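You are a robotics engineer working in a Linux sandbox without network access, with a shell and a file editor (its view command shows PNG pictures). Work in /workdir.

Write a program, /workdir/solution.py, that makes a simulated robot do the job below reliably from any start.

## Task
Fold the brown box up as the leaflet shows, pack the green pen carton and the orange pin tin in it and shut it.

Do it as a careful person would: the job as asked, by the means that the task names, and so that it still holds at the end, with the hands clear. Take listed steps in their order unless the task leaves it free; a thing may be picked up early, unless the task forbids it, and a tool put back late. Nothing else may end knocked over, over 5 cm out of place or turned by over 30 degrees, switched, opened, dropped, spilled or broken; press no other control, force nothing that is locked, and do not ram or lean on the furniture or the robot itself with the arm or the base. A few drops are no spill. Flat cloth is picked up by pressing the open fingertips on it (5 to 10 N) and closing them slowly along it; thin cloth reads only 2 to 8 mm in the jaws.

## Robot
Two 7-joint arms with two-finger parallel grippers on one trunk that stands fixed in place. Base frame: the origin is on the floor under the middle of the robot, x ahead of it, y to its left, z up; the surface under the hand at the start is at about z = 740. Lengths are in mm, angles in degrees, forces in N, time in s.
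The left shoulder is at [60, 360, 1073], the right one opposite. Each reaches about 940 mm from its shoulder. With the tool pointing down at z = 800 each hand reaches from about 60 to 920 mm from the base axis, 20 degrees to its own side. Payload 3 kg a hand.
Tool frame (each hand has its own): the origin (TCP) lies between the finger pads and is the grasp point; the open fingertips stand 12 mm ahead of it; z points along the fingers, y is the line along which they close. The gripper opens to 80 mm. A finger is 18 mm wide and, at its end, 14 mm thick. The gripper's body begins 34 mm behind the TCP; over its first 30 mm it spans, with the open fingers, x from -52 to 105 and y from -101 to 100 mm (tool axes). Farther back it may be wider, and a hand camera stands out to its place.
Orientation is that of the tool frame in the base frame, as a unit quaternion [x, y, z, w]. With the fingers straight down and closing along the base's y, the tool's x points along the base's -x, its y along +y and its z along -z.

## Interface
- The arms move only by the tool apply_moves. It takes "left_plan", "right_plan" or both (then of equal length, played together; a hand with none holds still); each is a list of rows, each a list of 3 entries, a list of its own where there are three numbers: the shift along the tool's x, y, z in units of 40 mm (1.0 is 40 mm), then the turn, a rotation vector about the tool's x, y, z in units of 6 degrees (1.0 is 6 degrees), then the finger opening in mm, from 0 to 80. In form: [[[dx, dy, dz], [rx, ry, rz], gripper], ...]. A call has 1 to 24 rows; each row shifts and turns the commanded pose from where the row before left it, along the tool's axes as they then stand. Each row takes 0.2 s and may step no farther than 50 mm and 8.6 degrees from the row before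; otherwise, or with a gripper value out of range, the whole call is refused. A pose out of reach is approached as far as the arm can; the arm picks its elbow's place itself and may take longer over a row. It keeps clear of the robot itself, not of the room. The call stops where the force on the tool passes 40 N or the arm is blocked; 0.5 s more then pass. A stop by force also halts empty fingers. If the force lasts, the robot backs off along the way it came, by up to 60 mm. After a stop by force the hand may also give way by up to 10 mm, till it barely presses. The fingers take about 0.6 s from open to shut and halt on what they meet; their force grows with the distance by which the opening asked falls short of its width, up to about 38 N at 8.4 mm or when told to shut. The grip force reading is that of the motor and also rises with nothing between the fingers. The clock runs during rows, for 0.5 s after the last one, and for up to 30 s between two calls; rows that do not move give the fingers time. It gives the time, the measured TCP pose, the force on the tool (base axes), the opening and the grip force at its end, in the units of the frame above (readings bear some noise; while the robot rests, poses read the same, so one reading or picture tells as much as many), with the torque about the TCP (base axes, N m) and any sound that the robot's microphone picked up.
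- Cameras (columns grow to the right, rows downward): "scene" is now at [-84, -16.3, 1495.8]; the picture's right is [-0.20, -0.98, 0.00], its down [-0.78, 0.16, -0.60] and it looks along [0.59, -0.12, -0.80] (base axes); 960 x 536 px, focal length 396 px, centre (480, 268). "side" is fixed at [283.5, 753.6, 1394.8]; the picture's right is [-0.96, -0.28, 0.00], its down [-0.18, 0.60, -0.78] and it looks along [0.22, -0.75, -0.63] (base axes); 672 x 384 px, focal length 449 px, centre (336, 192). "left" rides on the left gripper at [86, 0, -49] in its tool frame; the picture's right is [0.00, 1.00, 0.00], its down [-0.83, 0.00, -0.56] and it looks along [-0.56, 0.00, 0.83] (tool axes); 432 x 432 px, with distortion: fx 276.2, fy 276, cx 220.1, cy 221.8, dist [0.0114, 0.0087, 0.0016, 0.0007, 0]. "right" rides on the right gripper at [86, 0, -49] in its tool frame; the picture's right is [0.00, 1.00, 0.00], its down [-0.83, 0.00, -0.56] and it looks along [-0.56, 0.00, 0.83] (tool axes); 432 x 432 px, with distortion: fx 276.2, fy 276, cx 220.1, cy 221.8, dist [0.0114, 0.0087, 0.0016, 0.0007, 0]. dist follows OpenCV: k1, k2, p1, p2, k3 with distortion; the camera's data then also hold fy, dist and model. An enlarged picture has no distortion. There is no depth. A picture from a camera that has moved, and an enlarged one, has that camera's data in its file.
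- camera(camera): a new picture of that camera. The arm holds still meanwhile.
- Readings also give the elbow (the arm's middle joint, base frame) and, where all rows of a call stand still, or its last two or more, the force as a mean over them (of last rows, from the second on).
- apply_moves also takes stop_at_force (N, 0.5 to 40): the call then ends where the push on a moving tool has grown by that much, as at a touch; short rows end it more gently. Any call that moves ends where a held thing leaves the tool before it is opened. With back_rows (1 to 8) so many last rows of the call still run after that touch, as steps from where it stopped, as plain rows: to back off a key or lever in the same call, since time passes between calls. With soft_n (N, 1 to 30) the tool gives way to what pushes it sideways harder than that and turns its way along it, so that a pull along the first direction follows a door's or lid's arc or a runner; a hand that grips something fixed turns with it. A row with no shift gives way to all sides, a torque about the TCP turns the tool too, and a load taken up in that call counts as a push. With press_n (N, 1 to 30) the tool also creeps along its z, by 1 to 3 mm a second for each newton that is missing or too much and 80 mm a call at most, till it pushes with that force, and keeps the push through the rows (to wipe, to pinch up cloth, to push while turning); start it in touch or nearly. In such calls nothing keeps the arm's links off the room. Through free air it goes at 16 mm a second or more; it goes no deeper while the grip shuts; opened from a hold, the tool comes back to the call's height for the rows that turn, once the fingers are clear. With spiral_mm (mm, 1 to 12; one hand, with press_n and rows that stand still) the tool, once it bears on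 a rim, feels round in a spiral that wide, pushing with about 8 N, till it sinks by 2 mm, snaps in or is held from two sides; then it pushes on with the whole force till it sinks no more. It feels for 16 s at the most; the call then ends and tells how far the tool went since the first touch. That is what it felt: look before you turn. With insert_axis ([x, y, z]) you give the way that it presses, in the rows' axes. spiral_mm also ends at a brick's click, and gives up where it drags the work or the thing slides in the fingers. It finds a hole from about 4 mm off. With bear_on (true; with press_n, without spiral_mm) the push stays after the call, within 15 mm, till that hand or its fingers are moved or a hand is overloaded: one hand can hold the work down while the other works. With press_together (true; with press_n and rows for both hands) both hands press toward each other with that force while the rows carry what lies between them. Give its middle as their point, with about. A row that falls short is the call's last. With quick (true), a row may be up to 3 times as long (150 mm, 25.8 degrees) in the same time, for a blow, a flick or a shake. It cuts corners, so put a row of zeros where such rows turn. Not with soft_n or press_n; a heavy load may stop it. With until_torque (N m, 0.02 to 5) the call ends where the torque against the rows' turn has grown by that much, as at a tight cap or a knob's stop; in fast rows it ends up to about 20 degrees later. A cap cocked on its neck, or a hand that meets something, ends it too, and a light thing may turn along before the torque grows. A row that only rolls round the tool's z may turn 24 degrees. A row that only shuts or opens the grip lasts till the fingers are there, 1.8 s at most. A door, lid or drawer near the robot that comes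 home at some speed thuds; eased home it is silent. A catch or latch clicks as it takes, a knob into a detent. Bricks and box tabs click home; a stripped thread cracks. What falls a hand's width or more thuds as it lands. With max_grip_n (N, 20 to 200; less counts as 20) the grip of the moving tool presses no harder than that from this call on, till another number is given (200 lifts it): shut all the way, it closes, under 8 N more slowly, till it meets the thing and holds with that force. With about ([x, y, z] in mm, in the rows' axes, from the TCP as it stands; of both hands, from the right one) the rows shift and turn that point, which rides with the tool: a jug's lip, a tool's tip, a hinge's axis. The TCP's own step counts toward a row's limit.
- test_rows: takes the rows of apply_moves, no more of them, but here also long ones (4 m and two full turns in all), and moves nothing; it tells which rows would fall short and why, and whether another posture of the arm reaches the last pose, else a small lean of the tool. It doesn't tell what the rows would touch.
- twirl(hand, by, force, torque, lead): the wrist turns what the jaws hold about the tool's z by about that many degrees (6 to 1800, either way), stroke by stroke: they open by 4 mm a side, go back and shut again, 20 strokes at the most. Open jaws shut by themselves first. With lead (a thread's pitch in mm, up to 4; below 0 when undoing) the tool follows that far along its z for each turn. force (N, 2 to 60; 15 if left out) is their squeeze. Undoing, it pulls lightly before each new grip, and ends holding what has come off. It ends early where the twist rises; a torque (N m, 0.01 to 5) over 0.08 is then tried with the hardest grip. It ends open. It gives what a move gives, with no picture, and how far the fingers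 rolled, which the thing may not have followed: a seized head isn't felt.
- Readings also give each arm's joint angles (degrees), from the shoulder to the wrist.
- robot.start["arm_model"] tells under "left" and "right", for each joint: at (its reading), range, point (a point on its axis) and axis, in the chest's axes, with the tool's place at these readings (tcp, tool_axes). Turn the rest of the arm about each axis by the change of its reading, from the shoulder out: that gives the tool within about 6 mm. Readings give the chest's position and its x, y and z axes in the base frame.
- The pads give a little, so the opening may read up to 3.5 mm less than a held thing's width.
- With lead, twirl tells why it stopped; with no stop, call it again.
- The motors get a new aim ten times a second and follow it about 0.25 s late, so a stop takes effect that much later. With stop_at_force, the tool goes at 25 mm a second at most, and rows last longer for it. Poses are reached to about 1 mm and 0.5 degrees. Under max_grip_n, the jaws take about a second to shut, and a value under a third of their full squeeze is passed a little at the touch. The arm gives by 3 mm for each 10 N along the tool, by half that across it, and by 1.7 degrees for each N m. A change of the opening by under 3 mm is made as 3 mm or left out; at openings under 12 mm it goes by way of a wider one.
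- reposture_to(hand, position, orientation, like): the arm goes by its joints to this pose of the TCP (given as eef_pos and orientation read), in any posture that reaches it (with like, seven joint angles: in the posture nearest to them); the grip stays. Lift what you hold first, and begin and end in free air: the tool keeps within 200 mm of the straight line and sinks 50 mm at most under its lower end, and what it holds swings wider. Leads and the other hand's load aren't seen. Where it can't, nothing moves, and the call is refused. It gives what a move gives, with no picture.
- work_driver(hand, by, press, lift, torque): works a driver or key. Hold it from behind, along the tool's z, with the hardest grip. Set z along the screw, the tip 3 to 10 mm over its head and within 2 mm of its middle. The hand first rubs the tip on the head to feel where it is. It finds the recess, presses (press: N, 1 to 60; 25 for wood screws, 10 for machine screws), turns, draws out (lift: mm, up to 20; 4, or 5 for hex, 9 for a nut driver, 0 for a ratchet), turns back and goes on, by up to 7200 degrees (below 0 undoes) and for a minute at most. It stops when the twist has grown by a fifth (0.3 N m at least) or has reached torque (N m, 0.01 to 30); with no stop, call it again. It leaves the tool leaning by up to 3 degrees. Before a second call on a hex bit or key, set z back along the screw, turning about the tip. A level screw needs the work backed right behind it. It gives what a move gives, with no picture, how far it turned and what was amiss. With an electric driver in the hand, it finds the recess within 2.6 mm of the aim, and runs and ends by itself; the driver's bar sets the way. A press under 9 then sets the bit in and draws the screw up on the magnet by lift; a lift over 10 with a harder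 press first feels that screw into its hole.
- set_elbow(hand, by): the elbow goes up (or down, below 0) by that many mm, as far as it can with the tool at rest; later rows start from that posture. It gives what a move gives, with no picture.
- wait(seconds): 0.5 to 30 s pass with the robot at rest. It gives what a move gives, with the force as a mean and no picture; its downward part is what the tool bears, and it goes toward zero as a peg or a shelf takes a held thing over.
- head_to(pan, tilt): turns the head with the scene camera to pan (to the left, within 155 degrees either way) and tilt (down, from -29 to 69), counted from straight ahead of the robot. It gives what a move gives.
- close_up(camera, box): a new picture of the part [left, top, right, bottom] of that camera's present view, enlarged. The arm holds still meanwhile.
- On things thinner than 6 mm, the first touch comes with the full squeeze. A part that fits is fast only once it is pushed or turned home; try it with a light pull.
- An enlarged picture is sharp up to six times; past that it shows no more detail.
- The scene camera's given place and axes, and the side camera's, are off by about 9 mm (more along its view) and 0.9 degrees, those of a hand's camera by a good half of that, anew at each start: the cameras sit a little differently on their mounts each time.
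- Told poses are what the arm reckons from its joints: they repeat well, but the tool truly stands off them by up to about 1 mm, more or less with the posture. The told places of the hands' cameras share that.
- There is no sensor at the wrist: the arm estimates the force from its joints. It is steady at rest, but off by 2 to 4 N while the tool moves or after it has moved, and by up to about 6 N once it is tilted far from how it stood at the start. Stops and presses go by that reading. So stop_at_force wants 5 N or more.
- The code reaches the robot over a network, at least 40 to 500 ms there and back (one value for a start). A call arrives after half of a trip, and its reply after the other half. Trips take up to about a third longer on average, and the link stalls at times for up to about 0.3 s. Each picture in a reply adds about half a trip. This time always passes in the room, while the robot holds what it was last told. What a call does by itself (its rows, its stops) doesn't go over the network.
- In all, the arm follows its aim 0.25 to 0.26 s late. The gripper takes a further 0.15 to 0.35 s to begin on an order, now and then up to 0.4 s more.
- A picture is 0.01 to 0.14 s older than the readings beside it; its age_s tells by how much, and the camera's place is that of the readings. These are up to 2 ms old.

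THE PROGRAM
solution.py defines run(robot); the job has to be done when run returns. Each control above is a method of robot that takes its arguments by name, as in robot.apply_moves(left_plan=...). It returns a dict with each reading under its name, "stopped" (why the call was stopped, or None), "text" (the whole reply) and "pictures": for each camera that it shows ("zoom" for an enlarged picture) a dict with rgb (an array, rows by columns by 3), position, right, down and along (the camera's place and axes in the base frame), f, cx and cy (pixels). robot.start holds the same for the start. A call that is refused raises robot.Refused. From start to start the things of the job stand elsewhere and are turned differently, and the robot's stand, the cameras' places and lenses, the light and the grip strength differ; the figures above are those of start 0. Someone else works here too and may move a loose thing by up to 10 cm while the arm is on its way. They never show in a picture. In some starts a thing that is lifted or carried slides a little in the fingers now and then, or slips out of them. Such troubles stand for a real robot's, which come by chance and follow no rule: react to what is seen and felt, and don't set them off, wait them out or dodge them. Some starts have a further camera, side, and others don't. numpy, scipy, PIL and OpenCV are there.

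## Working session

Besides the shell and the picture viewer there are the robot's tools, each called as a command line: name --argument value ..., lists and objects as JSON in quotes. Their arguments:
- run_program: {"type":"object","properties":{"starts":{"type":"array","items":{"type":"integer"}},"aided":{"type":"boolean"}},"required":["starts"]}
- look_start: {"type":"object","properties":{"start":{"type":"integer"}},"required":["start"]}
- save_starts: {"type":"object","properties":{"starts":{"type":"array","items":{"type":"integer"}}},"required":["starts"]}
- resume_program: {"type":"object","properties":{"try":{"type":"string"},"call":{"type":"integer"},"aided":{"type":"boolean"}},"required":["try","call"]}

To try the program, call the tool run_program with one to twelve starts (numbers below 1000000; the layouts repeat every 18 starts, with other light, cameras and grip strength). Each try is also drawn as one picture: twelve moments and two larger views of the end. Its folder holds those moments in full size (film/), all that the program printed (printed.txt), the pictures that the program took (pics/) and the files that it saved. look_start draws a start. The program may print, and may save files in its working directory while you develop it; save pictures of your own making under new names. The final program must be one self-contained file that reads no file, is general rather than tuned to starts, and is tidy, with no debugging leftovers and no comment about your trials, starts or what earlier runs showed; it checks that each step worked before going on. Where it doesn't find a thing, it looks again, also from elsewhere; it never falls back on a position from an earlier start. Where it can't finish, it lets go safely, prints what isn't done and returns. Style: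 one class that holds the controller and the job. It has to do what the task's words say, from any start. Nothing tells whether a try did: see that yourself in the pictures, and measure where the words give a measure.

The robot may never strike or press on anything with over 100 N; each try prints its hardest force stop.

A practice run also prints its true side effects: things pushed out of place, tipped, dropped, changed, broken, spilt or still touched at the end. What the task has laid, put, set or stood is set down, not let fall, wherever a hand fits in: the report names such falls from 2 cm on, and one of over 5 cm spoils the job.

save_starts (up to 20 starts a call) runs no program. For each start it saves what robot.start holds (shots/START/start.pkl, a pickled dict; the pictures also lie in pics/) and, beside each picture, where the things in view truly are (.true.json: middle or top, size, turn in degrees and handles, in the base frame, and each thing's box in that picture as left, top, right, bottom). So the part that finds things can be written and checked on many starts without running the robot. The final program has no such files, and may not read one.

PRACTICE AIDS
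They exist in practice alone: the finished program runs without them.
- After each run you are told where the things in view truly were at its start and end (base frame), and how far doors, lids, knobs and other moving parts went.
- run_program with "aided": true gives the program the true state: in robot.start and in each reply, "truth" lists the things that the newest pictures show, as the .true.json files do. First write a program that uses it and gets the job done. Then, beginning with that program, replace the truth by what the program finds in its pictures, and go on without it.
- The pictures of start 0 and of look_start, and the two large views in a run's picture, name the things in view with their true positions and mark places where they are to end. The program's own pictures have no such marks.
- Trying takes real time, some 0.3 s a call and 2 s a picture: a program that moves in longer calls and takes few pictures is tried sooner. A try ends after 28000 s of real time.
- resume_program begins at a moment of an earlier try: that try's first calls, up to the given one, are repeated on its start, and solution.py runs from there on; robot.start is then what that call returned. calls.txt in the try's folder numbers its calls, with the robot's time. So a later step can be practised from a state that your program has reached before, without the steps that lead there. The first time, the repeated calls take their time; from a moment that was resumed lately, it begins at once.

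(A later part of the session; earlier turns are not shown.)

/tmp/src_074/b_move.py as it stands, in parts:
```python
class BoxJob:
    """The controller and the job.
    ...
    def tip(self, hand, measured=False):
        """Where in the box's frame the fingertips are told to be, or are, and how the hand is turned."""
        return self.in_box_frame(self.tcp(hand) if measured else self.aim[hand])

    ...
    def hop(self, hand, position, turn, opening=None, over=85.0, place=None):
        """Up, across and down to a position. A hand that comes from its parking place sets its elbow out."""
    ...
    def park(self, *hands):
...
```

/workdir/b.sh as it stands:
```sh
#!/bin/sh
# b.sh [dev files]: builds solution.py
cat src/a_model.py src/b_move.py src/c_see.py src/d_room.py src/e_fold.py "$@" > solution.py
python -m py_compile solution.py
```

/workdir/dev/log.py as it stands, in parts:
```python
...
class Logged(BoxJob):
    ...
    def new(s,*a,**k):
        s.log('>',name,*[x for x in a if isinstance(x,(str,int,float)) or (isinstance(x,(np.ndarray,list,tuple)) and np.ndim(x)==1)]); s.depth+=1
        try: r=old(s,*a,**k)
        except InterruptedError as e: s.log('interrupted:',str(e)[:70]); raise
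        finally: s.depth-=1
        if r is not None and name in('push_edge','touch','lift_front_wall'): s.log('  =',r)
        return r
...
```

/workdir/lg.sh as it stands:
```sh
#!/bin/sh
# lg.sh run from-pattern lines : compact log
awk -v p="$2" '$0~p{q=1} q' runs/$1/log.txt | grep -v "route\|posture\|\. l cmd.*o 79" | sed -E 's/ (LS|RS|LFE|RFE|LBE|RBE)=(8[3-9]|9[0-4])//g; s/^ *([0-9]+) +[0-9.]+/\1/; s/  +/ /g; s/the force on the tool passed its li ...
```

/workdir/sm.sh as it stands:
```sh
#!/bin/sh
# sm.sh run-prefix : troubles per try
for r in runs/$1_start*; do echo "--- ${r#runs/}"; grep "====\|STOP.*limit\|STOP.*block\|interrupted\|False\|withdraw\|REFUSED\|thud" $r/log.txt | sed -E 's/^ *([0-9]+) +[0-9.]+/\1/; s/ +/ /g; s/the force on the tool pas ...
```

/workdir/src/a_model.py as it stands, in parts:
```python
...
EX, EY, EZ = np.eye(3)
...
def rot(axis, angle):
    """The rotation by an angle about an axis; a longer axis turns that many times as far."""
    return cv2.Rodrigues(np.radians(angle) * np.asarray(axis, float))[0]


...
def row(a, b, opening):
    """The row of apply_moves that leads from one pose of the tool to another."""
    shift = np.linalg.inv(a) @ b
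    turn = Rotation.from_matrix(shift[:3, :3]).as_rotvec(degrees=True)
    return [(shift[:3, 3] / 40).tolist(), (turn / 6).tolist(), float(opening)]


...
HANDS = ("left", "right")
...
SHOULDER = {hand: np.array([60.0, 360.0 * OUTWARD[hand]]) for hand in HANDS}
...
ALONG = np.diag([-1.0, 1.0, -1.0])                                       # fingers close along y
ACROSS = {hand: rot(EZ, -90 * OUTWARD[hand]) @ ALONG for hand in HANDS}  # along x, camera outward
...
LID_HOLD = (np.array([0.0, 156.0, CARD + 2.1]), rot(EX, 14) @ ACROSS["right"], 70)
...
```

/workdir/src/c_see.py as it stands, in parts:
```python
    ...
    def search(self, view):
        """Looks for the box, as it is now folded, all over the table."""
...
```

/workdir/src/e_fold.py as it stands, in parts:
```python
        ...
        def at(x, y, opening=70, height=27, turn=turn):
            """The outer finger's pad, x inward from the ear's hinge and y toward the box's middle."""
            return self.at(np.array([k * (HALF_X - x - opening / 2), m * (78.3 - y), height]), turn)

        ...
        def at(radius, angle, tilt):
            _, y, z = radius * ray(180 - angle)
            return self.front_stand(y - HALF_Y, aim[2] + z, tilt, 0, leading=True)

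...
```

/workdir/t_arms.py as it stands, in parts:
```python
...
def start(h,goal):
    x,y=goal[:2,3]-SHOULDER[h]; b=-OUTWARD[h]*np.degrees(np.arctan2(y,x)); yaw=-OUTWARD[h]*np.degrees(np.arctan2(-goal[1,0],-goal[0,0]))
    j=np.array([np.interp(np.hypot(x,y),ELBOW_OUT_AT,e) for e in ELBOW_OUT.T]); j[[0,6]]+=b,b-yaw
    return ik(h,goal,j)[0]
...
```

```bash
cd /workdir && ./sm.sh 076 | cut -c1-200; grep -h MODE runs/076_*/log.txt | awk '{printf "%s ", $4}'; echo; sed -E 's/^ *([0-9]+) +[0-9.]+/\1/; s/  +/ /g' runs/076_start400/log.txt | awk '/==== 1 /{q=1} q' | cut -c1-170 | head -40
```

```text
--- 076_start382
[0@0] [1@23] [2@25] [3@78] [4@113] [5@157] [6@211] [7@256] [8@280] 
   293 interrupted: the left hand falls short 
   293 > withdraw 
   294 STOP row 1 (right hand): LIMIT at 40 N [8@305] 
   316 match right False 
   328 interrupted: the right hand falls short 
   328 interrupted: the right hand falls short 
   328 > withdraw [8@333] 
   338 interrupted: the right hand falls short 
   338 interrupted: the right hand falls short 
   338 > withdraw [8@343] 
   348 interrupted: the right hand falls short 
   348 interrupted: the right hand falls short 
   348 > withdraw [8@353] 
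   358 interrupted: the right hand falls short 
   358 interrupted: the right hand falls short 
   358 > withdraw 
   363 > withdraw 
--- 076_start389
[0@0] [1@23] [2@25] [3@77] [4@112] [5@157] [6@212] [7@245] [8@268] [9@307] [10@332] [11@372] [12@390] [13@408] 
--- 076_start393
[0@0] [1@23] [2@25] [3@77] [4@101] [5@134] [6@185] [7@218] [8@241] [9@277] [10@303] [11@334] [12@352] [13@370] 
--- 076_start395
[0@0] [1@23] [2@25] [3@77] [4@113] [5@146] [6@209] [7@242] [8@265] [9@291] [10@328] [11@359] [12@377] [13@395] 
--- 076_start397
[0@0] [1@23] [2@25] [3@54] [4@78] [5@111] [6@164] [7@197] [8@220] [9@257] [10@283] [11@314] [12@332] [13@350] 
   369 > withdraw [13@381] 
   397 > withdraw [13@409] 
--- 076_start400
[0@0] [1@23] [2@25] 
   32 interrupted: the green pen carton isn't in the fingers 
   32 interrupted: the green pen carton isn't in the fingers 
   32 > withdraw 
   49 interrupted: the right hand falls short 
   49 interrupted: the right hand falls short 
   49 > withdraw 
   60 interrupted: the right hand falls short 
   60 interrupted: the right hand falls short 
   60 > withdraw 
   70 interrupted: the right hand falls short 
   70 interrupted: the right hand falls short 
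   70 > withdraw 
   80 interrupted: the right hand falls short 
   80 interrupted: the right hand falls short 
   80 > withdraw 
   85 > withdraw 
--- 076_start407
[0@0] [1@23] [2@25] [3@87] [4@122] [5@167] [6@228] [7@261] [8@285] [9@324] [10@349] [11@389] [12@411] [13@429] 
   448 > withdraw [13@460] 
--- 076_start411
[0@0] [1@23] [2@25] 
   45 interrupted: the orange pin tin isn't in the fingers 
   45 interrupted: the orange pin tin isn't in the fingers 
   45 > withdraw [3@93] [4@116] [5@161] [6@214] [7@247] [8@270] [9@296] [10@321] [11@352] [12@370] [13@388] 
   407 > withdraw [13@419] 
   435 > withdraw [13@447] 
--- 076_start413
[0@0] [1@23] [2@25] [3@77] [4@112] [5@145] [6@211] [7@244] [8@267] [9@293] [10@330] [11@361] [12@379] [13@397] 
   416 > withdraw [13@428] 
--- 076_start414
[0@0] [1@23] [2@25] 
   31 interrupted: the fingers met something 
   31 interrupted: the fingers met something 
   31 > withdraw [3@90] [4@124] [5@157] [6@212] 
   227 STOP row 2 (right hand): LIMIT at 40 N [7@246] [8@269] [9@294] [10@320] [11@351] [12@369] [13@387] 
   408 > withdraw [13@420] 
--- 076_start416
[0@0] [1@23] [2@25] 
   45 interrupted: the orange pin tin isn't in the fingers 
   45 interrupted: the orange pin tin isn't in the fingers 
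   45 > withdraw [3@92] [4@127] [5@160] [6@213] [7@246] [8@269] [9@304] [10@341] [11@372] [12@390] [13@408] 
   429 > withdraw [13@441] 
   457 > withdraw [13@469] 
--- 076_start429
[0@0] [1@23] [2@25] [3@77] [4@100] [5@145] [6@218] [7@251] [8@274] [9@300] [10@325] [11@356] [12@374] [13@392] 
   413 > withdraw [13@425] 
0 0 0 1 1 1 1 1 1 1 1 1 1 2 2 2 2 2 2 2 
23 ==== 1 surveying the table
25 spot scene ton [ 379.3 -243.1 149.6] 0.3418319776782982 true [379.0, -244.0, 749.0] -30.0
25 spot scene tin [ 516. -176.8 188.5] 0.15789590274941587 true [516.0, -177.0, 749.0] -36.0
25 => True est [414.1 90.4 -16.6] | err [ 1.1 -1.4 -0.1] 
25 ==== 2 folding one side up
25 route [414. 90. -17.] LSR30 [340. -10. 0.] RSR30 [400. 50. 0.] F33 [ 410. -200. 12.] BE32 LF28 LLW34 RLW29 [ 410. -200. 0.] L37
25 > put_aside green pen carton
27 posture right [-108. 50. 128. 158. -42. 65. 53.]
29 spot right ton [ 380.1 -245.2 149.5] 0.2585895748137607 true [379.0, -244.0, 749.0] -30.0
29 > pick green pen carton
32 interrupted: the green pen carton isn't in the fingers
32 interrupted: the green pen carton isn't in the fingers
32 > withdraw
38 > put_aside green pen carton
40 posture right [-110. 49. 129. 158. -40. 64. 51.]
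42 spot right ton [ 355.7 -230.1 165.8] 12.127909983120677 true [288.0, -207.0, 749.0] -30.0
44 spot right ton [ 328.8 -225.3 153.9] 7.2426094835336405 true [288.0, -207.0, 749.0] -30.0
46 spot right ton [ 304.5 -216.6 151. ] 3.269785631741458 true [288.0, -207.0, 749.0] -30.0
48 spot right ton [ 289. -209.1 150.1] 0.9769020140710946 true [288.0, -207.0, 749.0] -30.0
48 > pick green pen carton
49 ! right hand out of reach, approached as far as the arm can: row 2 (row 2: the arm would meet the robot's body; short by 7.0 mm and 5.0 degrees)
49 interrupted: the right hand falls short
49 interrupted: the right hand falls short
49 > withdraw
55 > put_aside green pen carton
57 posture right [-109. 60. 139. 168. -37. 69. 64.]
58 ! right hand out of reach, approached as far as the arm can: row 4 (row 4: the arm would meet the robot's body; short by 32.0 mm and 0.0 degrees)
59 spot right ton [ 289.7 -208.3 149.3] 0.36694720109356166 true [288.0, -207.0, 749.0] -30.0
59 > pick green pen carton
60 ! right hand out of reach, approached as far as the arm can: row 1 (row 1: the arm would meet the robot's body; short by 18.0 mm and 8.0 degrees)
60 interrupted: the right hand falls short
60 interrupted: the right hand falls short
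60 > withdraw
65 > put_aside green pen carton
67 posture right [-106. 61. 137. 168. -40. 71. 66.]
68 ! right hand out of reach, approached as far as the arm can: row 4 (row 4: the arm would meet the robot's body; short by 31.0 mm and 0.0 degrees)
69 spot right ton [ 289.3 -208.5 149.4] 0.5610840330200254 true [288.0, -207.0, 749.0] -30.0
69 > pick green pen carton
70 ! right hand out of reach, approached as far as the arm can: row 1 (row 1: the arm would meet the robot's body; short by 17.0 mm and 8.0 degrees)
70 interrupted: the right hand falls short
```

```bash
cd /workdir && ./lg.sh 076_start382 "==== 6" 75 190; for n in 397 411 416; do ./lg.sh 076_start$n "==== 13" 200 100 | awk '/withdraw/{k++} k==1' | grep -v "match right True est.*BW=5\|hold\| r cmd" | tr '\n' ';' | cut -c1-700; echo; done
```

```text
211 ==== 6 folding the back ears in
211 > drag [ 410. -200. 12.]
215 match right True est [398.3 47.7 0.3] FW=91 WT=90 IW=90 LBE=-19 RBE=-24 | err [-0.1 0.1 -0.1] WT=93 IW=86
215 > pinch right [ 0. -78.5 17. ] 9.0
217 ~ [398. 46. 0. 0.]
219 ~ [ 410. -202. 12. 0.]
223 match right True est [ 409.8 -201.3 11.5] FW=91 WT=90 IW=90 LBE=-19 RBE=-24 | err [-0.2 0.5 0. ] 
223 > hold right [ 0. -79. 58.3] 80
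226 . r cmd [ 0. -79. 51.1] off [-0.1 0.4 6.3] a0.5 F [-4. -2. 24.] o 79.8 g1
230 match left True est [ 411.7 -200. 11.7] FW=91 WT=90 IW=90 LBE=-18 RBE=-24 | err [1.3 1.4 0. ] IW=87
230 > fold_ear left left back
232 ~ 
233 ~ LBE=44 
234 ~ LBE=120 
235 ! left hand out of reach, approached as far as the arm can: row 2 (row 2: the arm would meet the other arm; short by 4.0 mm and 0.0 degrees) | the left wrist leant on something, up to 11
235 ~ LBE=132 
235 . l cmd [-85.5 58.3 27. ] off [ 0.3 6.6 -0.6] a0.1 F [1. 1. 2.] o 35.9 g0 j [ 9. 54. 55. 116. -64. 48. 25.]
236 ! the left wrist leant on something, up to 12 N
236 ~ LBE=151 
236 . l cmd [-86.5 54.3 27. ] off [ 1.1 10.7 -0.6] a0.1 F [-1. 1. 3.] o 14.5 g2 j [ 9. 54. 55. 116. -64. 48. 25.]
237 ! the left wrist leant on something, up to 12 N
238 ! the left wrist leant on something, up to 10 N
238 ~ LBE=121 [ 412. -201. 12. 0.]
238 . l cmd [-74.5 54.3 27. ] off [ 1. 10.6 -0.5] a0.2 F [-2. -1. 1.] o 40.3 g0 j [ 8. 54. 54. 115. -64. 48. 23.]
239 ~ 
239 . l cmd [-60.5 54.3 27. ] off [ 0.9 10.4 -0.3] a0.1 F [-1. -0. 2.] o 70.3 g0 j [ 8. 55. 54. 114. -63. 48. 22.]
240 . l cmd [-68.5 54.3 85. ] off [ 1.1 10.5 -0.2] a0.3 F [0. 0. 1.] o 70.3 g0 j [ 4. 50. 61. 117. -58. 52. 20.]
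241 ! left hand out of reach, approached as far as the arm can: row 4 (row 4: the arm would meet the other arm; short by 23.0 mm and 0.0 degrees)
243 match left True est [ 413.1 -199.8 11.6] FW=92 WT=90 IW=90 RBE=-24 | err [ 1.5 1.5 -0. ] WT=93 IW=86
243 > fold_ear left right back
245 ~ 
246 ~ RBE=45 
247 ~ RBE=122 
248 ~ RBE=141 
249 ~ RBE=161 
251 ~ RBE=136 
252 ~ 
256 match left True est [ 412.5 -199.2 12.1] FW=90 WT=90 IW=90 | err [1.2 1.9 0.1] WT=94 IW=86
256 => True est [ 412.5 -199.2 12.1] FW=90 WT=90 IW=90 | err [1.2 1.9 0.1] WT=94 IW=86
256 ==== 7 folding the lid's flap
257 > hold right [ 0. 156. 5.1] 70
261 . r cmd [ -0. 156. -1.7] off [-0. -0.5 6.2] a0.3 F [-2. -2. 19.] o 69.5 g0
263 match left True est [ 412.1 -198.9 11.9] FW=90 WT=90 IW=90 LF=6 | err [ 1.1 2.1 -0. ] LF=0 IW=86 WT=94
263 > lift left lid flap 0
263 > push_edge left [ 0. 335.5 0. ] [0. 1. 0.] 5.3
265 . l cmd [ -0. 355. -2.] off [0.6 0.2 2.2] a0.3 F [ 1. -0. 9.] o 0.0 g26
267 . l cmd [ 0. 342.1 0.1] off [0.8 3.9 0.4] a0.5 F [-0. 13. 5.] o 0.0 g26
268 . l cmd [ 0. 340. 0.1] off [1. 5.5 0.4] a0.6 F [-0. 15. 5.] o 0.0 g26
268 = (array([ 0. , 340. , 0.1]), np.float64(5.471604884799376))
269 ~ LF=43 [ 413. -203. 12. 0.]
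269 . l cmd [ -0. 326.3 33.1] off [0.8 4.3 1.3] a0.6 F [-1. 15. 9.] o 0.0 g26
270 ~ LF=18 
273 match left True est [ 414.1 -200.6 11.9] FW=90 WT=90 IW=90 LF=20 | err [1.6 2.3 0.1] IW=86 WT=93
273 > fold left lid flap 112 0 50
275 ~ LF=108 
277 ~ LF=62 
280 match left True est [ 413.9 -200.6 12. ] FW=90 WT=90 IW=90 LF=64 | err [1. 1.6 0. ] IW=86 WT=93
280 => True est [ 413.9 -200.6 12. ] FW=90 WT=90 IW=90 LF=64 | err [1. 1.6 0. ] IW=86 WT=93
280 ==== 8 folding the lid's left wing
281 > hold right [ 0. 156. 5.1] 70
284 . r cmd [ -0. 156. 2.8] off [-0.3 -0.7 1.8] a0.3 F [ 1. -1. 8.] o 69.5 g0
285 . r cmd [ -0. 156. -1.9] off [-0.2 -0.8 6.3] a0.4 F [-2. -2. 20.] o 69.5 g0
287 match left True est [ 413.5 -200.5 12. ] FW=90 WT=90 IW=90 LF=64 | err [1.3 1.7 0. ] IW=86 WT=93
287 > lift left left lid wing 0
287 > push_edge left [-134.3 232. 0. ] [-1. 0. 0.] 5.3
291 . l cmd [-140.8 232. -0.1] off [-3.1 1.3 0.2] a0.5 F [-8. 2. 2.] o 0.0 g29
292 . l cmd [-137.5 232. -0.1] off [-4.7 2. 0.5] a0.4 F [-12. 5. 3.] o 0.0 g30
292 = (array([-137.5, 232. , -0.1]), np.float64(4.742698980953094))
293 ! left hand out of reach, approached as far as the arm can: row 7 (row 7: the arm would meet the other arm; short by 3.0 mm and 1.0 degrees)
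293 interrupted: the left hand falls short
293 > withdraw
294 STOP row 1 (right hand): LIMIT at 40 N (t [[0.0, 1.0, 2.0], [3.0, -1.0, -2.0]]
295 ~ [ 411. -205. 10. 0.]
305 ==== 8 folding the lid's left wing
305 > drag [ 330. -210. 0.]
369 > withdraw;375 ~ BW=84 L=63 ;377 ~ BW=77 L=55 ;378 ~ BW=51 L=50 ;381 ==== 13 shutting the lid;394 ~ BW=84 LBE=101 L=57 RBE=95 ;395 ~ BW=75 LBE=96 LF=55 [ 492. -139. 0. 0.];396 MODE 1 /workdir/runs/076_start397;397 ~ LBE=99 RBE=99 [ 493. -143. 0. 0.];

407 > withdraw;413 ~ BW=84 L=63 ;415 ~ BW=76 L=55 ;416 ~ BW=52 L=51 ;419 ==== 13 shutting the lid;423 match right True est [536.5 -48.6 -0.8] FW=92 WT=89 IW=90 BW=45 L=58 LF=56 LLW=97 RLW=97 | err [;425 match right True est [536.4 -44.8 -0.7] FW=91 WT=89 IW=90 BW=46 L=57 LF=56 LLW=95 RLW=95 | err [;432 ~ BW=84 LBE=116 L=56 RBE=95 ;432 . l cmd [ -0. 118. 39.3] off [-0.2 -0.7 3. ] a1.0 F [-1. 3. 10.] o 80.1 g0;433 ~ BW=91 L=43 LF=61 RBE=115 [537. -50. -1. 8.];433 . l cmd [-0. 60.5 82.6] off [ 1.9 10.1 0.4] a0.9 F [-0. 26. 6.] o 77.6 g0;434 ~ BW=79 LBE=98 L=56 RBE=95 [535. -74. -1. 0.];434 MODE 1 /workdir/runs/076_start411;435 ~ RBE=98 [536. -78. -1. 0.];435 . l cmd [-0. 49.7 63.7] off [ 0.7 -0

429 > withdraw;431 ~ BW=89 ;435 ~ BW=84 L=63 ;437 ~ BW=77 L=56 ;438 ~ BW=51 L=50 ;441 ==== 13 shutting the lid;454 ~ BW=84 LBE=95 L=56 RBE=124 ;454 . l cmd [ 0. 118. 39.3] off [ 0.6 -2.5 3.1] a1.3 F [-1. 2. 11.] o 80.0 g0;455 ~ BW=73 IW=92 LF=63 RBE=95 WT=88 [392. -40. 2. 0.];456 MODE 2 /workdir/runs/076_start416;457 ~ LBE=98 RBE=99 [393. -43. 2. 0.];457 . l cmd [ 0. 49.7 63.7] off [ 1.2 -0.5 11.4] a3.8 F [-3. 9. 34.] o 80.0 g0;
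```

```bash
cd /workdir && ./lg.sh 076_start382 "305 .*====" 30 200 | grep -v "^[0-9]* ~"; grep -h "posture\|REFUSED" runs/076_start382/log.txt | cut -c1-110; for r in runs/0[67]*_start{4,202,382}; do [ -f $r/log.txt ] && { echo $r; grep "route" $r/log.txt | sed -n 5p | cut -c12-150; grep -c "other arm" $r/log.txt; }; done; sed -n '/def standing_sides/,/def swept/p' src/d_room.py; ls runs/076_start382/film
```

```text
305 ==== 8 folding the lid's left wing
305 > drag [ 330. -210. 0.]
309 match right True est [ 411.6 -204.1 9.6] FW=91 WT=90 IW=90 LF=64 | err [ 0.6 1.1 -0. ] WT=93 IW=86
309 > pinch right [ 0. -78.5 17. ] 9.0
315 ! right hand out of reach, approached as far as the arm can: row 1 (row 1: the arm would meet the robot's body; short by 15.0 mm and 8.0 degrees)
316 match right False est [ 355.9 -211.1 0.1] FW=91 WT=90 IW=90 LF=64 | err [26.5 -0.7 0.4]
318 ! right hand out of reach, approached as far as the arm can: row 1 (row 1: the arm would meet the robot's body; short by 23.0 mm and 0.0 degrees)
319 ! right hand out of reach, approached as far as the arm can: row 1 (row 1: the arm would meet the robot's body; short by 42.0 mm and 5.0 degrees)
321 match scene True est [ 328.8 -207.4 -0.4] FW=88 WT=90 IW=90 LF=63 | err [-0.6 3. -0.1]
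322 ! right hand out of reach, approached as far as the arm can: row 1 (row 1: the arm would meet the robot's body; short by 19.0 mm and 8.0 degrees)
325 match right True est [ 273.2 -187.6 20.5] FW=89 WT=90 IW=90 LF=63 | err [-0.6 0.8 -0.3]
325 > drag [ 330. -210. 0.]
327 match right True est [ 273.2 -187.4 20.5] FW=89 WT=90 IW=90 LF=63 | err [-0.6 0.8 -0.2]
327 > pinch right [ 0. -78.5 17. ] 9.0
328 ! right hand out of reach, approached as far as the arm can: row 2 (row 2: the arm would meet the robot's body; short by 10.0 mm and 8.0 degrees)
328 interrupted: the right hand falls short
328 interrupted: the right hand falls short
328 > withdraw
333 ==== 8 folding the lid's left wing
333 > drag [ 330. -210. 0.]
337 match right True est [ 273.5 -187.1 20.5] FW=90 WT=90 IW=90 LF=63 | err [-0.1 1.1 -0. ]
337 > pinch right [ 0. -78.5 17. ] 9.0
338 ! right hand out of reach, approached as far as the arm can: row 2 (row 2: the arm would meet the robot's body; short by 10.0 mm and 7.0 degrees)
338 interrupted: the right hand falls short
338 interrupted: the right hand falls short
338 > withdraw
343 ==== 8 folding the lid's left wing
343 > drag [ 330. -210. 0.]
   5   14.3 posture left [-109.   43.  115.  144.  -43.   65.  -72.]
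  15   33.7 posture right [-53.  40. 105. 135. -43.  64.   5.]
  27   54.1   posture right [-108.   50.  128.  158.  -42.   65.   53.]
  56  110.3   posture left [-69.  36.  98. 131. -41.  62.  37.]
  92  195.7   posture left [-73.  47. 127. 156. -41.  63.  85.]
 129  288.5 posture right [-63.  39. 108. 140. -43.  62. -17.]
 228  525.5 posture left [-46.  41. 102. 134. -45.  64.   4.]
 307  695.3   posture right [-112.   46.  120.  151.  -44.   64.  -61.]
 314  710.7   ! right hand out of reach, approached as far as the arm can: row 2 (row 2: the arm can't take th
 323  724.8   posture right [-132.   62.  137.  168.  -39.   71.  -50.]
 335  744.8   posture right [-124.   67.  136.  170.  -42.   75.  -62.]
 345  762.6   posture right [-124.   67.  136.  170.  -42.   74.  -62.]
 355  780.9   posture right [-124.   66.  136.  169.  -41.   74.  -62.]
runs/069_start4
 route [399.  49.   0.] F32 [ 410. -200.   12.] BE32 LF28 LLW34 RLW28 [ 410. -200.    0.] L37
0
runs/073_start202
 route [401.  49.   0.] F33 [ 410. -200.   12.] BE29 LF28 LLW31 RLW27 [ 410. -200.    0.] L37
1
runs/076_start382
 route [399.  50.   0.] F32 [ 410. -200.   12.] BE30 LF28 LLW34 RLW27 [ 410. -200.    0.] L37
3
    def standing_sides(self):
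        return [side for side in SIDES if self.angle[f"{side} side"] > 78]

    def route(self, names):
        """A place for the box for these steps and all later ones, with as few shifts as leave enough room."""
        names = [*names, *ORDER[ORDER.index(names[-1]) + 1:]]
        margins = [self.margin(name, PLACES) for name in names]
        place, route = self.place, {}
        for i, name in enumerate(names):
            for end in range(len(names), i, -1):
                shared = np.min(margins[i:end], 0)
                if shared[abs(PLACES[:, 2]) < 15].max() > 22:
                    break
            movable = i > 0 or self.standing_sides()
            if movable and self.margin(name, place) < min(15, shared.max() - 6):
                effort = 0.03 * shifted(PLACES, place) + 0.4 * abs(PLACES[:, 2])
                place = PLACES[np.argmax(np.minimum(shared, 30) - effort)]
            route[name] = place
        return route

    def swept(self, route):
00_0s.png
01_39s.png
02_63s.png
03_98s.png
04_144s.png
05_186s.png
06_261s.png
07_330s.png
08_461s.png
09_635s.png
10_707s.png
11_795s.png
```

```bash
cd /workdir && grep -H "out of reach\|leant" runs/07[1-6]_*/log.txt | sed -E 's/runs\/([0-9]+)_start([0-9]+)\/log.txt: *([0-9]+) +[0-9.]+ +! /\1:\2:\3 /; s/ hand out of reach, approached as far as the arm can: row [0-9]+//; s/the arm would meet//g; s/row [0-9]+: //g' | cut -c1-120 | grep -v "076:382\|076:400" | head -60
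```

```text
071:13:149 right (joint 6 at its end (1 is at the shoulder); short by 5.0 mm and 2.0 degrees)
073:202:257 the left wrist leant on something, up to 7 N
073:202:258 the left wrist leant on something, up to 6 N
073:202:263 left ( the other arm; short by 23.0 mm and 0.0 degrees)
073:211:198 right (joint 6 at its end (1 is at the shoulder); short by 3.0 mm and 1.0 degrees)
073:211:199 right (joint 6 at its end (1 is at the shoulder); short by 3.0 mm and 1.0 degrees)
```

```bash
cd /workdir && python -c "
from PIL import Image
a=[Image.open('runs/076_start382/film/'+f) for f in ('09_635s.png','11_795s.png')]; print(a[0].size)
w,h=a[0].size; im=Image.new('RGB',(2*w,h)); im.paste(a[0],(0,0)); im.paste(a[1],(w,0)); im.thumbnail((1400,900)); im.save('m0.png')"; grep -E "^ *(28[0-9]|29[0-4]) " runs/076_start382/calls.txt | tr '\n' ';'
```

```text
(640, 400)
280 641.0 s camera;281 643.0 s apply_moves;282 644.9 s apply_moves;283 646.3 s apply_moves;284 648.6 s apply_moves;285 650.3 s apply_moves;286 651.5 s apply_moves;287 651.9 s camera;288 654.8 s apply_moves;289 657.1 s apply_moves;290 658.1 s apply_moves;291 660.4 s apply_moves;292 661.7 s apply_moves;293 663.9 s apply_moves;294 665.5 s apply_moves;
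```

View /workdir/m0.png

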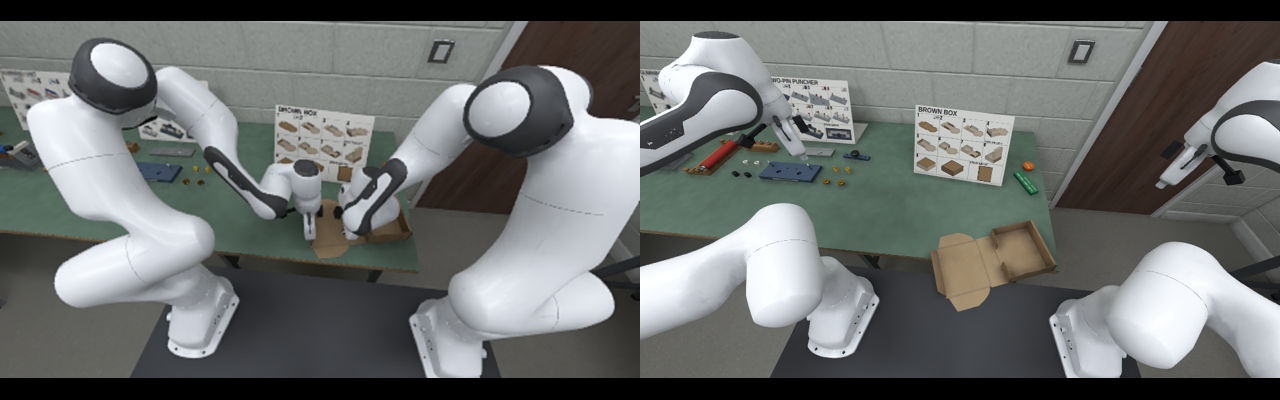

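```bash
cd /workdir && cat > dev/probe4.py <<'EOF'

def run(robot):
    s=BoxJob(robot); s.park(*HANDS); up=40*EZ
    def test(hand,poses):
        ps=[s.aim[hand],*poses]
        r=robot.test_rows(**{hand+'_plan':[row(a,b,0) for a,b in zip(ps,ps[1:])]}); return r['text']
    first=True
    for place in [(410,-200,12),(410,-200,0),(410,-100,0),(440,0,0),(520,-50,0),(400,100,0),(520,-200,-12)]:
        s.place=np.array(place,float)
        s.hop('right',LID_HOLD[0]+up,*LID_HOLD[1:],over=120)
        out=[]
        for k in (-1,1):
            try: s.hop('left',np.array([k*150,270,0])+up,ACROSS['left'],0,over=120)
            except InterruptedError as e: out.append(str(e)); continue
            for nm,p,t in (('lift0',(k*140,232,0),rot(-k*EY,-2)),('lift1',(k*128,232,36),rot(-k*EY,10)),('fold',(k*65,232,12),np.eye(3))):
                x=test('left',[s.at(np.array(p)+up+dy*EY,t@ACROSS['left']) for dy in range(32,-61,-4)])
                m=re.search(r'row (\d+)',x)
                if first and m: print(x[:400]); first=False
                out.append('%s%+d:%s'%(nm,k,(32-4*(int(m[1])-1),'O' if 'other arm' in x else '?') if m else 'ok'))
        print(place,*out,np.round(s.now['left_joint angles']).astype(int).tolist(),np.round(s.now['right_joint angles']).astype(int).tolist())
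        s.park(*HANDS)
    s.place=np.zeros(3)
    for hand in HANDS:
        s.hop(hand,np.array([400,-150.,120]),ALONG,60)
        for bearing in (15,35,55):
          for yaw in ((-30,45,120) if hand=='right' else (-120,-30,40)):
            o=[]
            for z in (8,85):
                rs=range(340,220,-5)
                x=test(hand,[s.at(z*EZ,ALONG,(*(SHOULDER['right']+r*rot(EZ,bearing)[:2,0]),yaw)) for r in rs])
                m=re.search(r'row (\d+)',x); o.append((rs[int(m[1])-1],re.sub(r'\s+',' ',x)[-110:] if z==8 and yaw==-30 else '') if m else 'ok')
            print(hand,bearing,yaw,*o)
        s.park(hand)
EOF
./b.sh dev/probe4.py
```

```text
(no output)
```

run_program --starts '[4]' --aided true

```text
start 4: the program ran to its end; ended at 207 s after 147 calls; force stops 2, the hardest at 40 N; side effects: none; picture: runs/077_start4/film.png
truly, at the start (base frame, mm): brown box middle [413.0, 92.0, 742.0], turned -17.0 degrees; green pen carton middle [379.0, -244.0, 749.0], turned -30.0 degrees; brown box inside top [413.0, 93.0, 743.0], turned -17.0 degrees; orange pin tin middle [516.0, -177.0, 749.0], turned -36.0 degrees; box leaflet middle [720.0, 52.0, 873.0], turned -93.0 degrees; brown box right back ear middle [558.0, 161.0, 742.0], turned to -0.0 degrees (shut 90.0, open 0.0); brown box back wall middle [444.0, 196.0, 742.0], turned to -0.1 degrees (shut 90.0, open 0.0); brown box right side middle [527.0, 58.0, 742.0], turned to -0.0 degrees (shut 90.0, open 0.0); brown box right lid wing middle [578.0, 269.0, 742.0], turned to -0.0 degrees (shut 90.0, open 0.0); brown box lid middle [474.0, 296.0, 742.0], turned to 0.1 degrees (shut 90.0, open 0.0); brown box right front ear middle [496.0, -45.0, 742.0], turned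 to 0.0 degrees (shut 90.0, open 0.0); brown box left back ear middle [329.0, 229.0, 742.0], turned to -0.0 degrees (shut 90.0, open 0.0); brown box front wall middle [382.0, -13.0, 742.0], turned to 0.0 degrees (shut 90.0, open 0.0); brown box left side middle [299.0, 125.0, 742.0], turned to -0.0 degrees (shut 90.0, open 0.0); brown box left lid wing middle [371.0, 330.0, 742.0], turned to -0.0 degrees (shut 90.0, open 0.0); brown box lid flap middle [502.0, 391.0, 741.0], turned to -0.0 degrees (shut 90.0, open 0.0)
truly, at the end (base frame, mm): brown box middle [413.0, 92.0, 742.0], turned -17.0 degrees; green pen carton middle [379.0, -244.0, 749.0], turned -30.0 degrees; brown box inside top [413.0, 93.0, 743.0], turned -17.0 degrees; orange pin tin middle [516.0, -177.0, 749.0], turned -36.0 degrees; thumb nut middle [530.0, 600.0, 747.0], turned 90.0 degrees; brown box lid flap middle [502.0, 391.0, 741.0], turned to -0.0 degrees (shut 90.0, open 0.0); die spring middle [610.0, 600.0, 752.0], turned 90.0 degrees; brown box left lid wing middle [371.0, 330.0, 742.0], turned to -0.0 degrees (shut 90.0, open 0.0); brown box lid middle [474.0, 296.0, 742.0], turned to 0.1 degrees (shut 90.0, open 0.0); press bar middle [710.0, 600.0, 760.0], turned -94.0 degrees
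truly, parts that move: brown box right back ear turns from 90 (shut) to 0 (open) degrees: -0 at the start, -0 to -0 on the way, -0 at the end; brown box back wall turns from 90 (shut) to 0 (open) degrees: -0.1 at the start, -0.1 to -0.1 on the way, -0.1 at the end; brown box right side turns from 90 (shut) to 0 (open) degrees: -0 at the start, -0 to -0 on the way, -0 at the end; brown box right lid wing turns from 90 (shut) to 0 (open) degrees: -0 at the start, -0 to -0 on the way, -0 at the end; brown box lid turns from 90 (shut) to 0 (open) degrees: 0.1 at the start, 0.1 to 0.1 on the way, 0.1 at the end; brown box right front ear turns from 90 (shut) to 0 (open) degrees: 0 at the start, 0 to 0 on the way, 0 at the end; brown box left back ear turns from 90 (shut) to 0 (open) degrees: -0 at the start, -0 to -0 on the way, -0 at the end; brown box front wall turns from 90 (shut) to 0 (open) degrees: 0 at the start, 0 to 0 on the way, 0 at the end
left hand would fall short: row 23, 24 (row 23: the arm would meet the other arm; short by 7.0 mm and 0.0 degrees; no clear posture reaches the last pose from here; it does with the tool turned by [-8.0, -13.0, 0.0] degrees about the base axes)
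(410, -200, 12) lift0-1:ok lift1-1:ok fold-1:(-56, 'O') lift0+1:ok lift1+1:ok fold+1:(-56, 'O') [-27, 44, 54, 128, -60, 40, -7] [-32, 43, 58, 144, -70, 23, -16]
(410, -200, 0) lift0-1:ok lift1-1:ok fold-1:(-52, 'O') lift0+1:ok lift1+1:ok fold+1:(-60, 'O') [-21, 49, 51, 116, -56, 44, -24] [-30, 44, 57, 140, -72, 23, -4]
(410, -100, 0) the left hand falls short lift0+1:ok lift1+1:ok fold+1:(-60, 'O') [-37, 47, 55, 124, -62, 43, -29] [-13, 48, 54, 129, -68, 26, 1]
(440, 0, 0) the left hand falls short stopped in row 10 (left hand): the force on the tool passed its limit at 40 N (the readings are from after the stop); the commanded pose is now the measured one [-60, 67, 71, 122, -78, 63, -35] [4, 53, 48, 110, -56, 31, -5]
(520, -50, 0) lift0-1:ok lift1-1:ok fold-1:(-56, 'O') lift0+1:ok lift1+1:ok fold+1:(-60, 'O') [-25, 48, 40, 106, -44, 43, -50] [-3, 56, 49, 107, -53, 33, -17]
(400, 100, 0) the left hand falls short the left hand falls short [-100, -70, 100, 132, 80, 70, -139] [21, 57, 44, 97, -51, 34, -3]
(520, -200, -12) lift0-1:ok lift1-1:ok fold-1:(-56, 'O') stopped in row 9 (left hand): the force on the tool passed its limit at 40 N (the readings are from after the stop); the commanded pose is now the measured one [-16, 57, 57, 89, -52, 64, -48] [-26, 51, 52, 121, -61, 29, -11]
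left 15 -120 ok ok
left 15 -30 ok ok
left 15 40 ok ok
left 35 -120 ok ok
left 35 -30 ok ok
left 35 40 ok ok
left 55 -120 ok ok
left 55 -30 ok ok
left 55 40 ok ok
right 15 -30 ok (275, '')
right 15 45 ok (280, '')
right 15 120 ok (275, '')
right 35 -30 ok (280, '')
right 35 45 ok (275, '')
right 35 120 ok (280, '')
right 55 -30 ok (275, '')
right 55 45 ok (280, '')
right 55 120 ok (275, '')
```

```bash
cd /workdir && cat > dev/probe5.py <<'EOF'

import pickle
def run(robot):
    s=BoxJob(robot); s.place=np.array([413.5,-200.5,12.]); s.working=set(HANDS); s.opening={'left':0,'right':70}
    def show():
        for h in HANDS: print(h,np.round(s.now[h+'_joint angles']).astype(int).tolist(),s.now[h+'_elbow'],np.round(s.tip(h,True)[0]).tolist())
    def test(hand,poses):
        ps=[s.aim[hand],*poses]
        r=robot.test_rows(**{hand+'_plan':[row(a,b,0) for a,b in zip(ps,ps[1:])]}); return r['text']
    def probe():
        for nm,p,t in (('lift0',(-140,232,2),rot(EY,-2)),('lift1',(-128,232,36),rot(EY,10)),('fold',(-65,232,12),np.eye(3))):
            x=test('left',[s.at(np.array(p)+dy*EY,t@ACROSS['left']) for dy in range(32,-61,-4)])
            m=re.search(r'row (\d+)',x); print(nm,(32-4*(int(m[1])-1),x[25:200]) if m else 'ok')
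    show(); probe(); pickle.dump({k:v for k,v in robot.start.items() if k!='pictures'},open('now.pkl','wb'))
    print(robot.camera(camera='scene')['text'][:10])
    s.park('left'); s.hop('left',np.array([-150,250,40.]),ACROSS['left'],0); show(); probe()
EOF
./b.sh dev/probe5.py
```

```text
(no output)
```

resume_program --try "076_start382" --call 292

```text
start 382: the program ran to its end; ended at 684 s after 12 calls; force stops 2, the hardest at 43 N; side effects: none; picture: runs/078_start382/film.png
truly, at the start (base frame, mm): brown box middle [413.0, 92.0, 742.0], turned -17.0 degrees; green pen carton middle [379.0, -244.0, 749.0], turned -30.0 degrees; brown box inside top [413.0, 93.0, 743.0], turned -17.0 degrees; orange pin tin middle [516.0, -177.0, 749.0], turned -36.0 degrees; box leaflet middle [720.0, 52.0, 873.0], turned -93.0 degrees; brown box right back ear middle [558.0, 161.0, 742.0], turned to -0.0 degrees (shut 90.0, open 0.0); brown box right lid wing middle [578.0, 269.0, 742.0], turned to -0.0 degrees (shut 90.0, open 0.0); brown box right side middle [527.0, 58.0, 742.0], turned to -0.0 degrees (shut 90.0, open 0.0); brown box back wall middle [444.0, 196.0, 742.0], turned to -0.1 degrees (shut 90.0, open 0.0); brown box lid middle [474.0, 296.0, 742.0], turned to 0.1 degrees (shut 90.0, open 0.0); brown box right front ear middle [496.0, -45.0, 742.0], turned to 0.0 degrees (shut 90.0, open 0.0); brown box lid flap middle [502.0, 391.0, 741.0], turned to -0.0 degrees (shut 90.0, open 0.0); brown box inner wall middle [364.0, -72.0, 742.0], turned to 0.0 degrees (shut 90.0, open 0.0); brown box wall top middle [373.0, -43.0, 742.0], turned to -0.0 degrees (shut 90.0, open 0.0); brown box left back ear middle [329.0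, 229.0, 742.0], turned to -0.0 degrees (shut 90.0, open 0.0); brown box left lid wing middle [371.0, 330.0, 742.0], turned to -0.0 degrees (shut 90.0, open 0.0)
truly, at the end (base frame, mm): brown box middle [413.0, -198.0, 742.0], turned 12.0 degrees; green pen carton middle [623.0, -242.0, 749.0], turned 30.0 degrees; brown box inside top [412.0, -196.0, 743.0], turned 12.0 degrees; orange pin tin middle [732.0, -264.0, 749.0], turned 24.0 degrees; brown box back wall middle [390.0, -91.0, 742.0], turned to -0.1 degrees (shut 90.0, open 0.0); brown box lid middle [369.0, 11.0, 741.0], turned to 0.1 degrees (shut 90.0, open 0.0); brown box left lid wing middle [263.0, -8.0, 742.0], turned to 0.2 degrees (shut 90.0, open 0.0); brown box left back ear middle [337.0, -137.0, 769.0], turned to 96.5 degrees (shut 90.0, open 0.0); brown box right back ear middle [492.0, -74.0, 769.0], turned to -21.8 degrees (shut 90.0, open 0.0); brown box right lid wing middle [475.0, 36.0, 742.0], turned to 0.5 degrees (shut 90.0, open 0.0); brown box lid flap middle [349.0, 108.0, 742.0], turned to 0.1 degrees (shut 90.0, open 0.0); brown box right side middle [502.0, -179.0, 769.0], turned to 90.0 degrees (shut 90.0, open 0.0); brown box left side middle [323.0, -216.0, 769.0], turned to 90.6 degrees (shut 90.0, open 0.0); brown box inner wall middle [428.0, -271.0, 769.0], turned to 87.6 degrees (shut 90.0, open 0.0); brown box wall top middle [429.0, -275.0, 796.0], turned to 91.6 degrees (shut 90.0, open 0.0); brown box front wall middle [429.0, -278.0, 769.0], turned to 89.5 degrees (shut 90.0, open 0.0)
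truly, parts that move: brown box right back ear turns from 90 (shut) to 0 (open) degrees: -0 at the start, -46.9 to 0.1 on the way, -21.8 at the end; brown box right lid wing turns from 90 (shut) to 0 (open) degrees: -0 at the start, -0 to 0.7 on the way, 0.5 at the end; brown box right side turns from 90 (shut) to 0 (open) degrees: -0 at the start, -0 to 151.6 on the way, 90 at the end; brown box back wall turns from 90 (shut) to 0 (open) degrees: -0.1 at the start, -2.6 to 2.4 on the way, -0.1 at the end; brown box lid turns from 90 (shut) to 0 (open) degrees: 0.1 at the start, -1.5 to 1.4 on the way, 0.1 at the end; brown box right front ear turns from 90 (shut) to 0 (open) degrees: 0 at the start, -47 to 156.5 on the way, 89.6 at the end; brown box lid flap turns from 90 (shut) to 0 (open) degrees: -0 at the start, -0 to 0.1 on the way, 0.1 at the end; brown box inner wall turns from 90 (shut) to 0 (open) degrees: 0 at the start, 0 to 110.6 on the way, 87.6 at the end
left [2, 27, 53, 148, -60, 27, 31] [244.0, 287.9, 1333.1] [-137.0, 222.0, 46.0]
right [-28, 48, 51, 142, -77, 17, -14] [326.9, -431.9, 1246.9] [0.0, 156.0, 16.0]
lift0 ok
lift1 ok
fold ok
taken
left [-3, 27, 56, 153, -65, 25, 34] [249.0, 301.9, 1333.0] [-150.0, 251.0, 40.0]
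right [-28, 48, 51, 142, -77, 17, -14] [327.1, -431.0, 1247.0] [0.0, 156.0, 16.0]
lift0 ok
lift1 ok
fold ok
```

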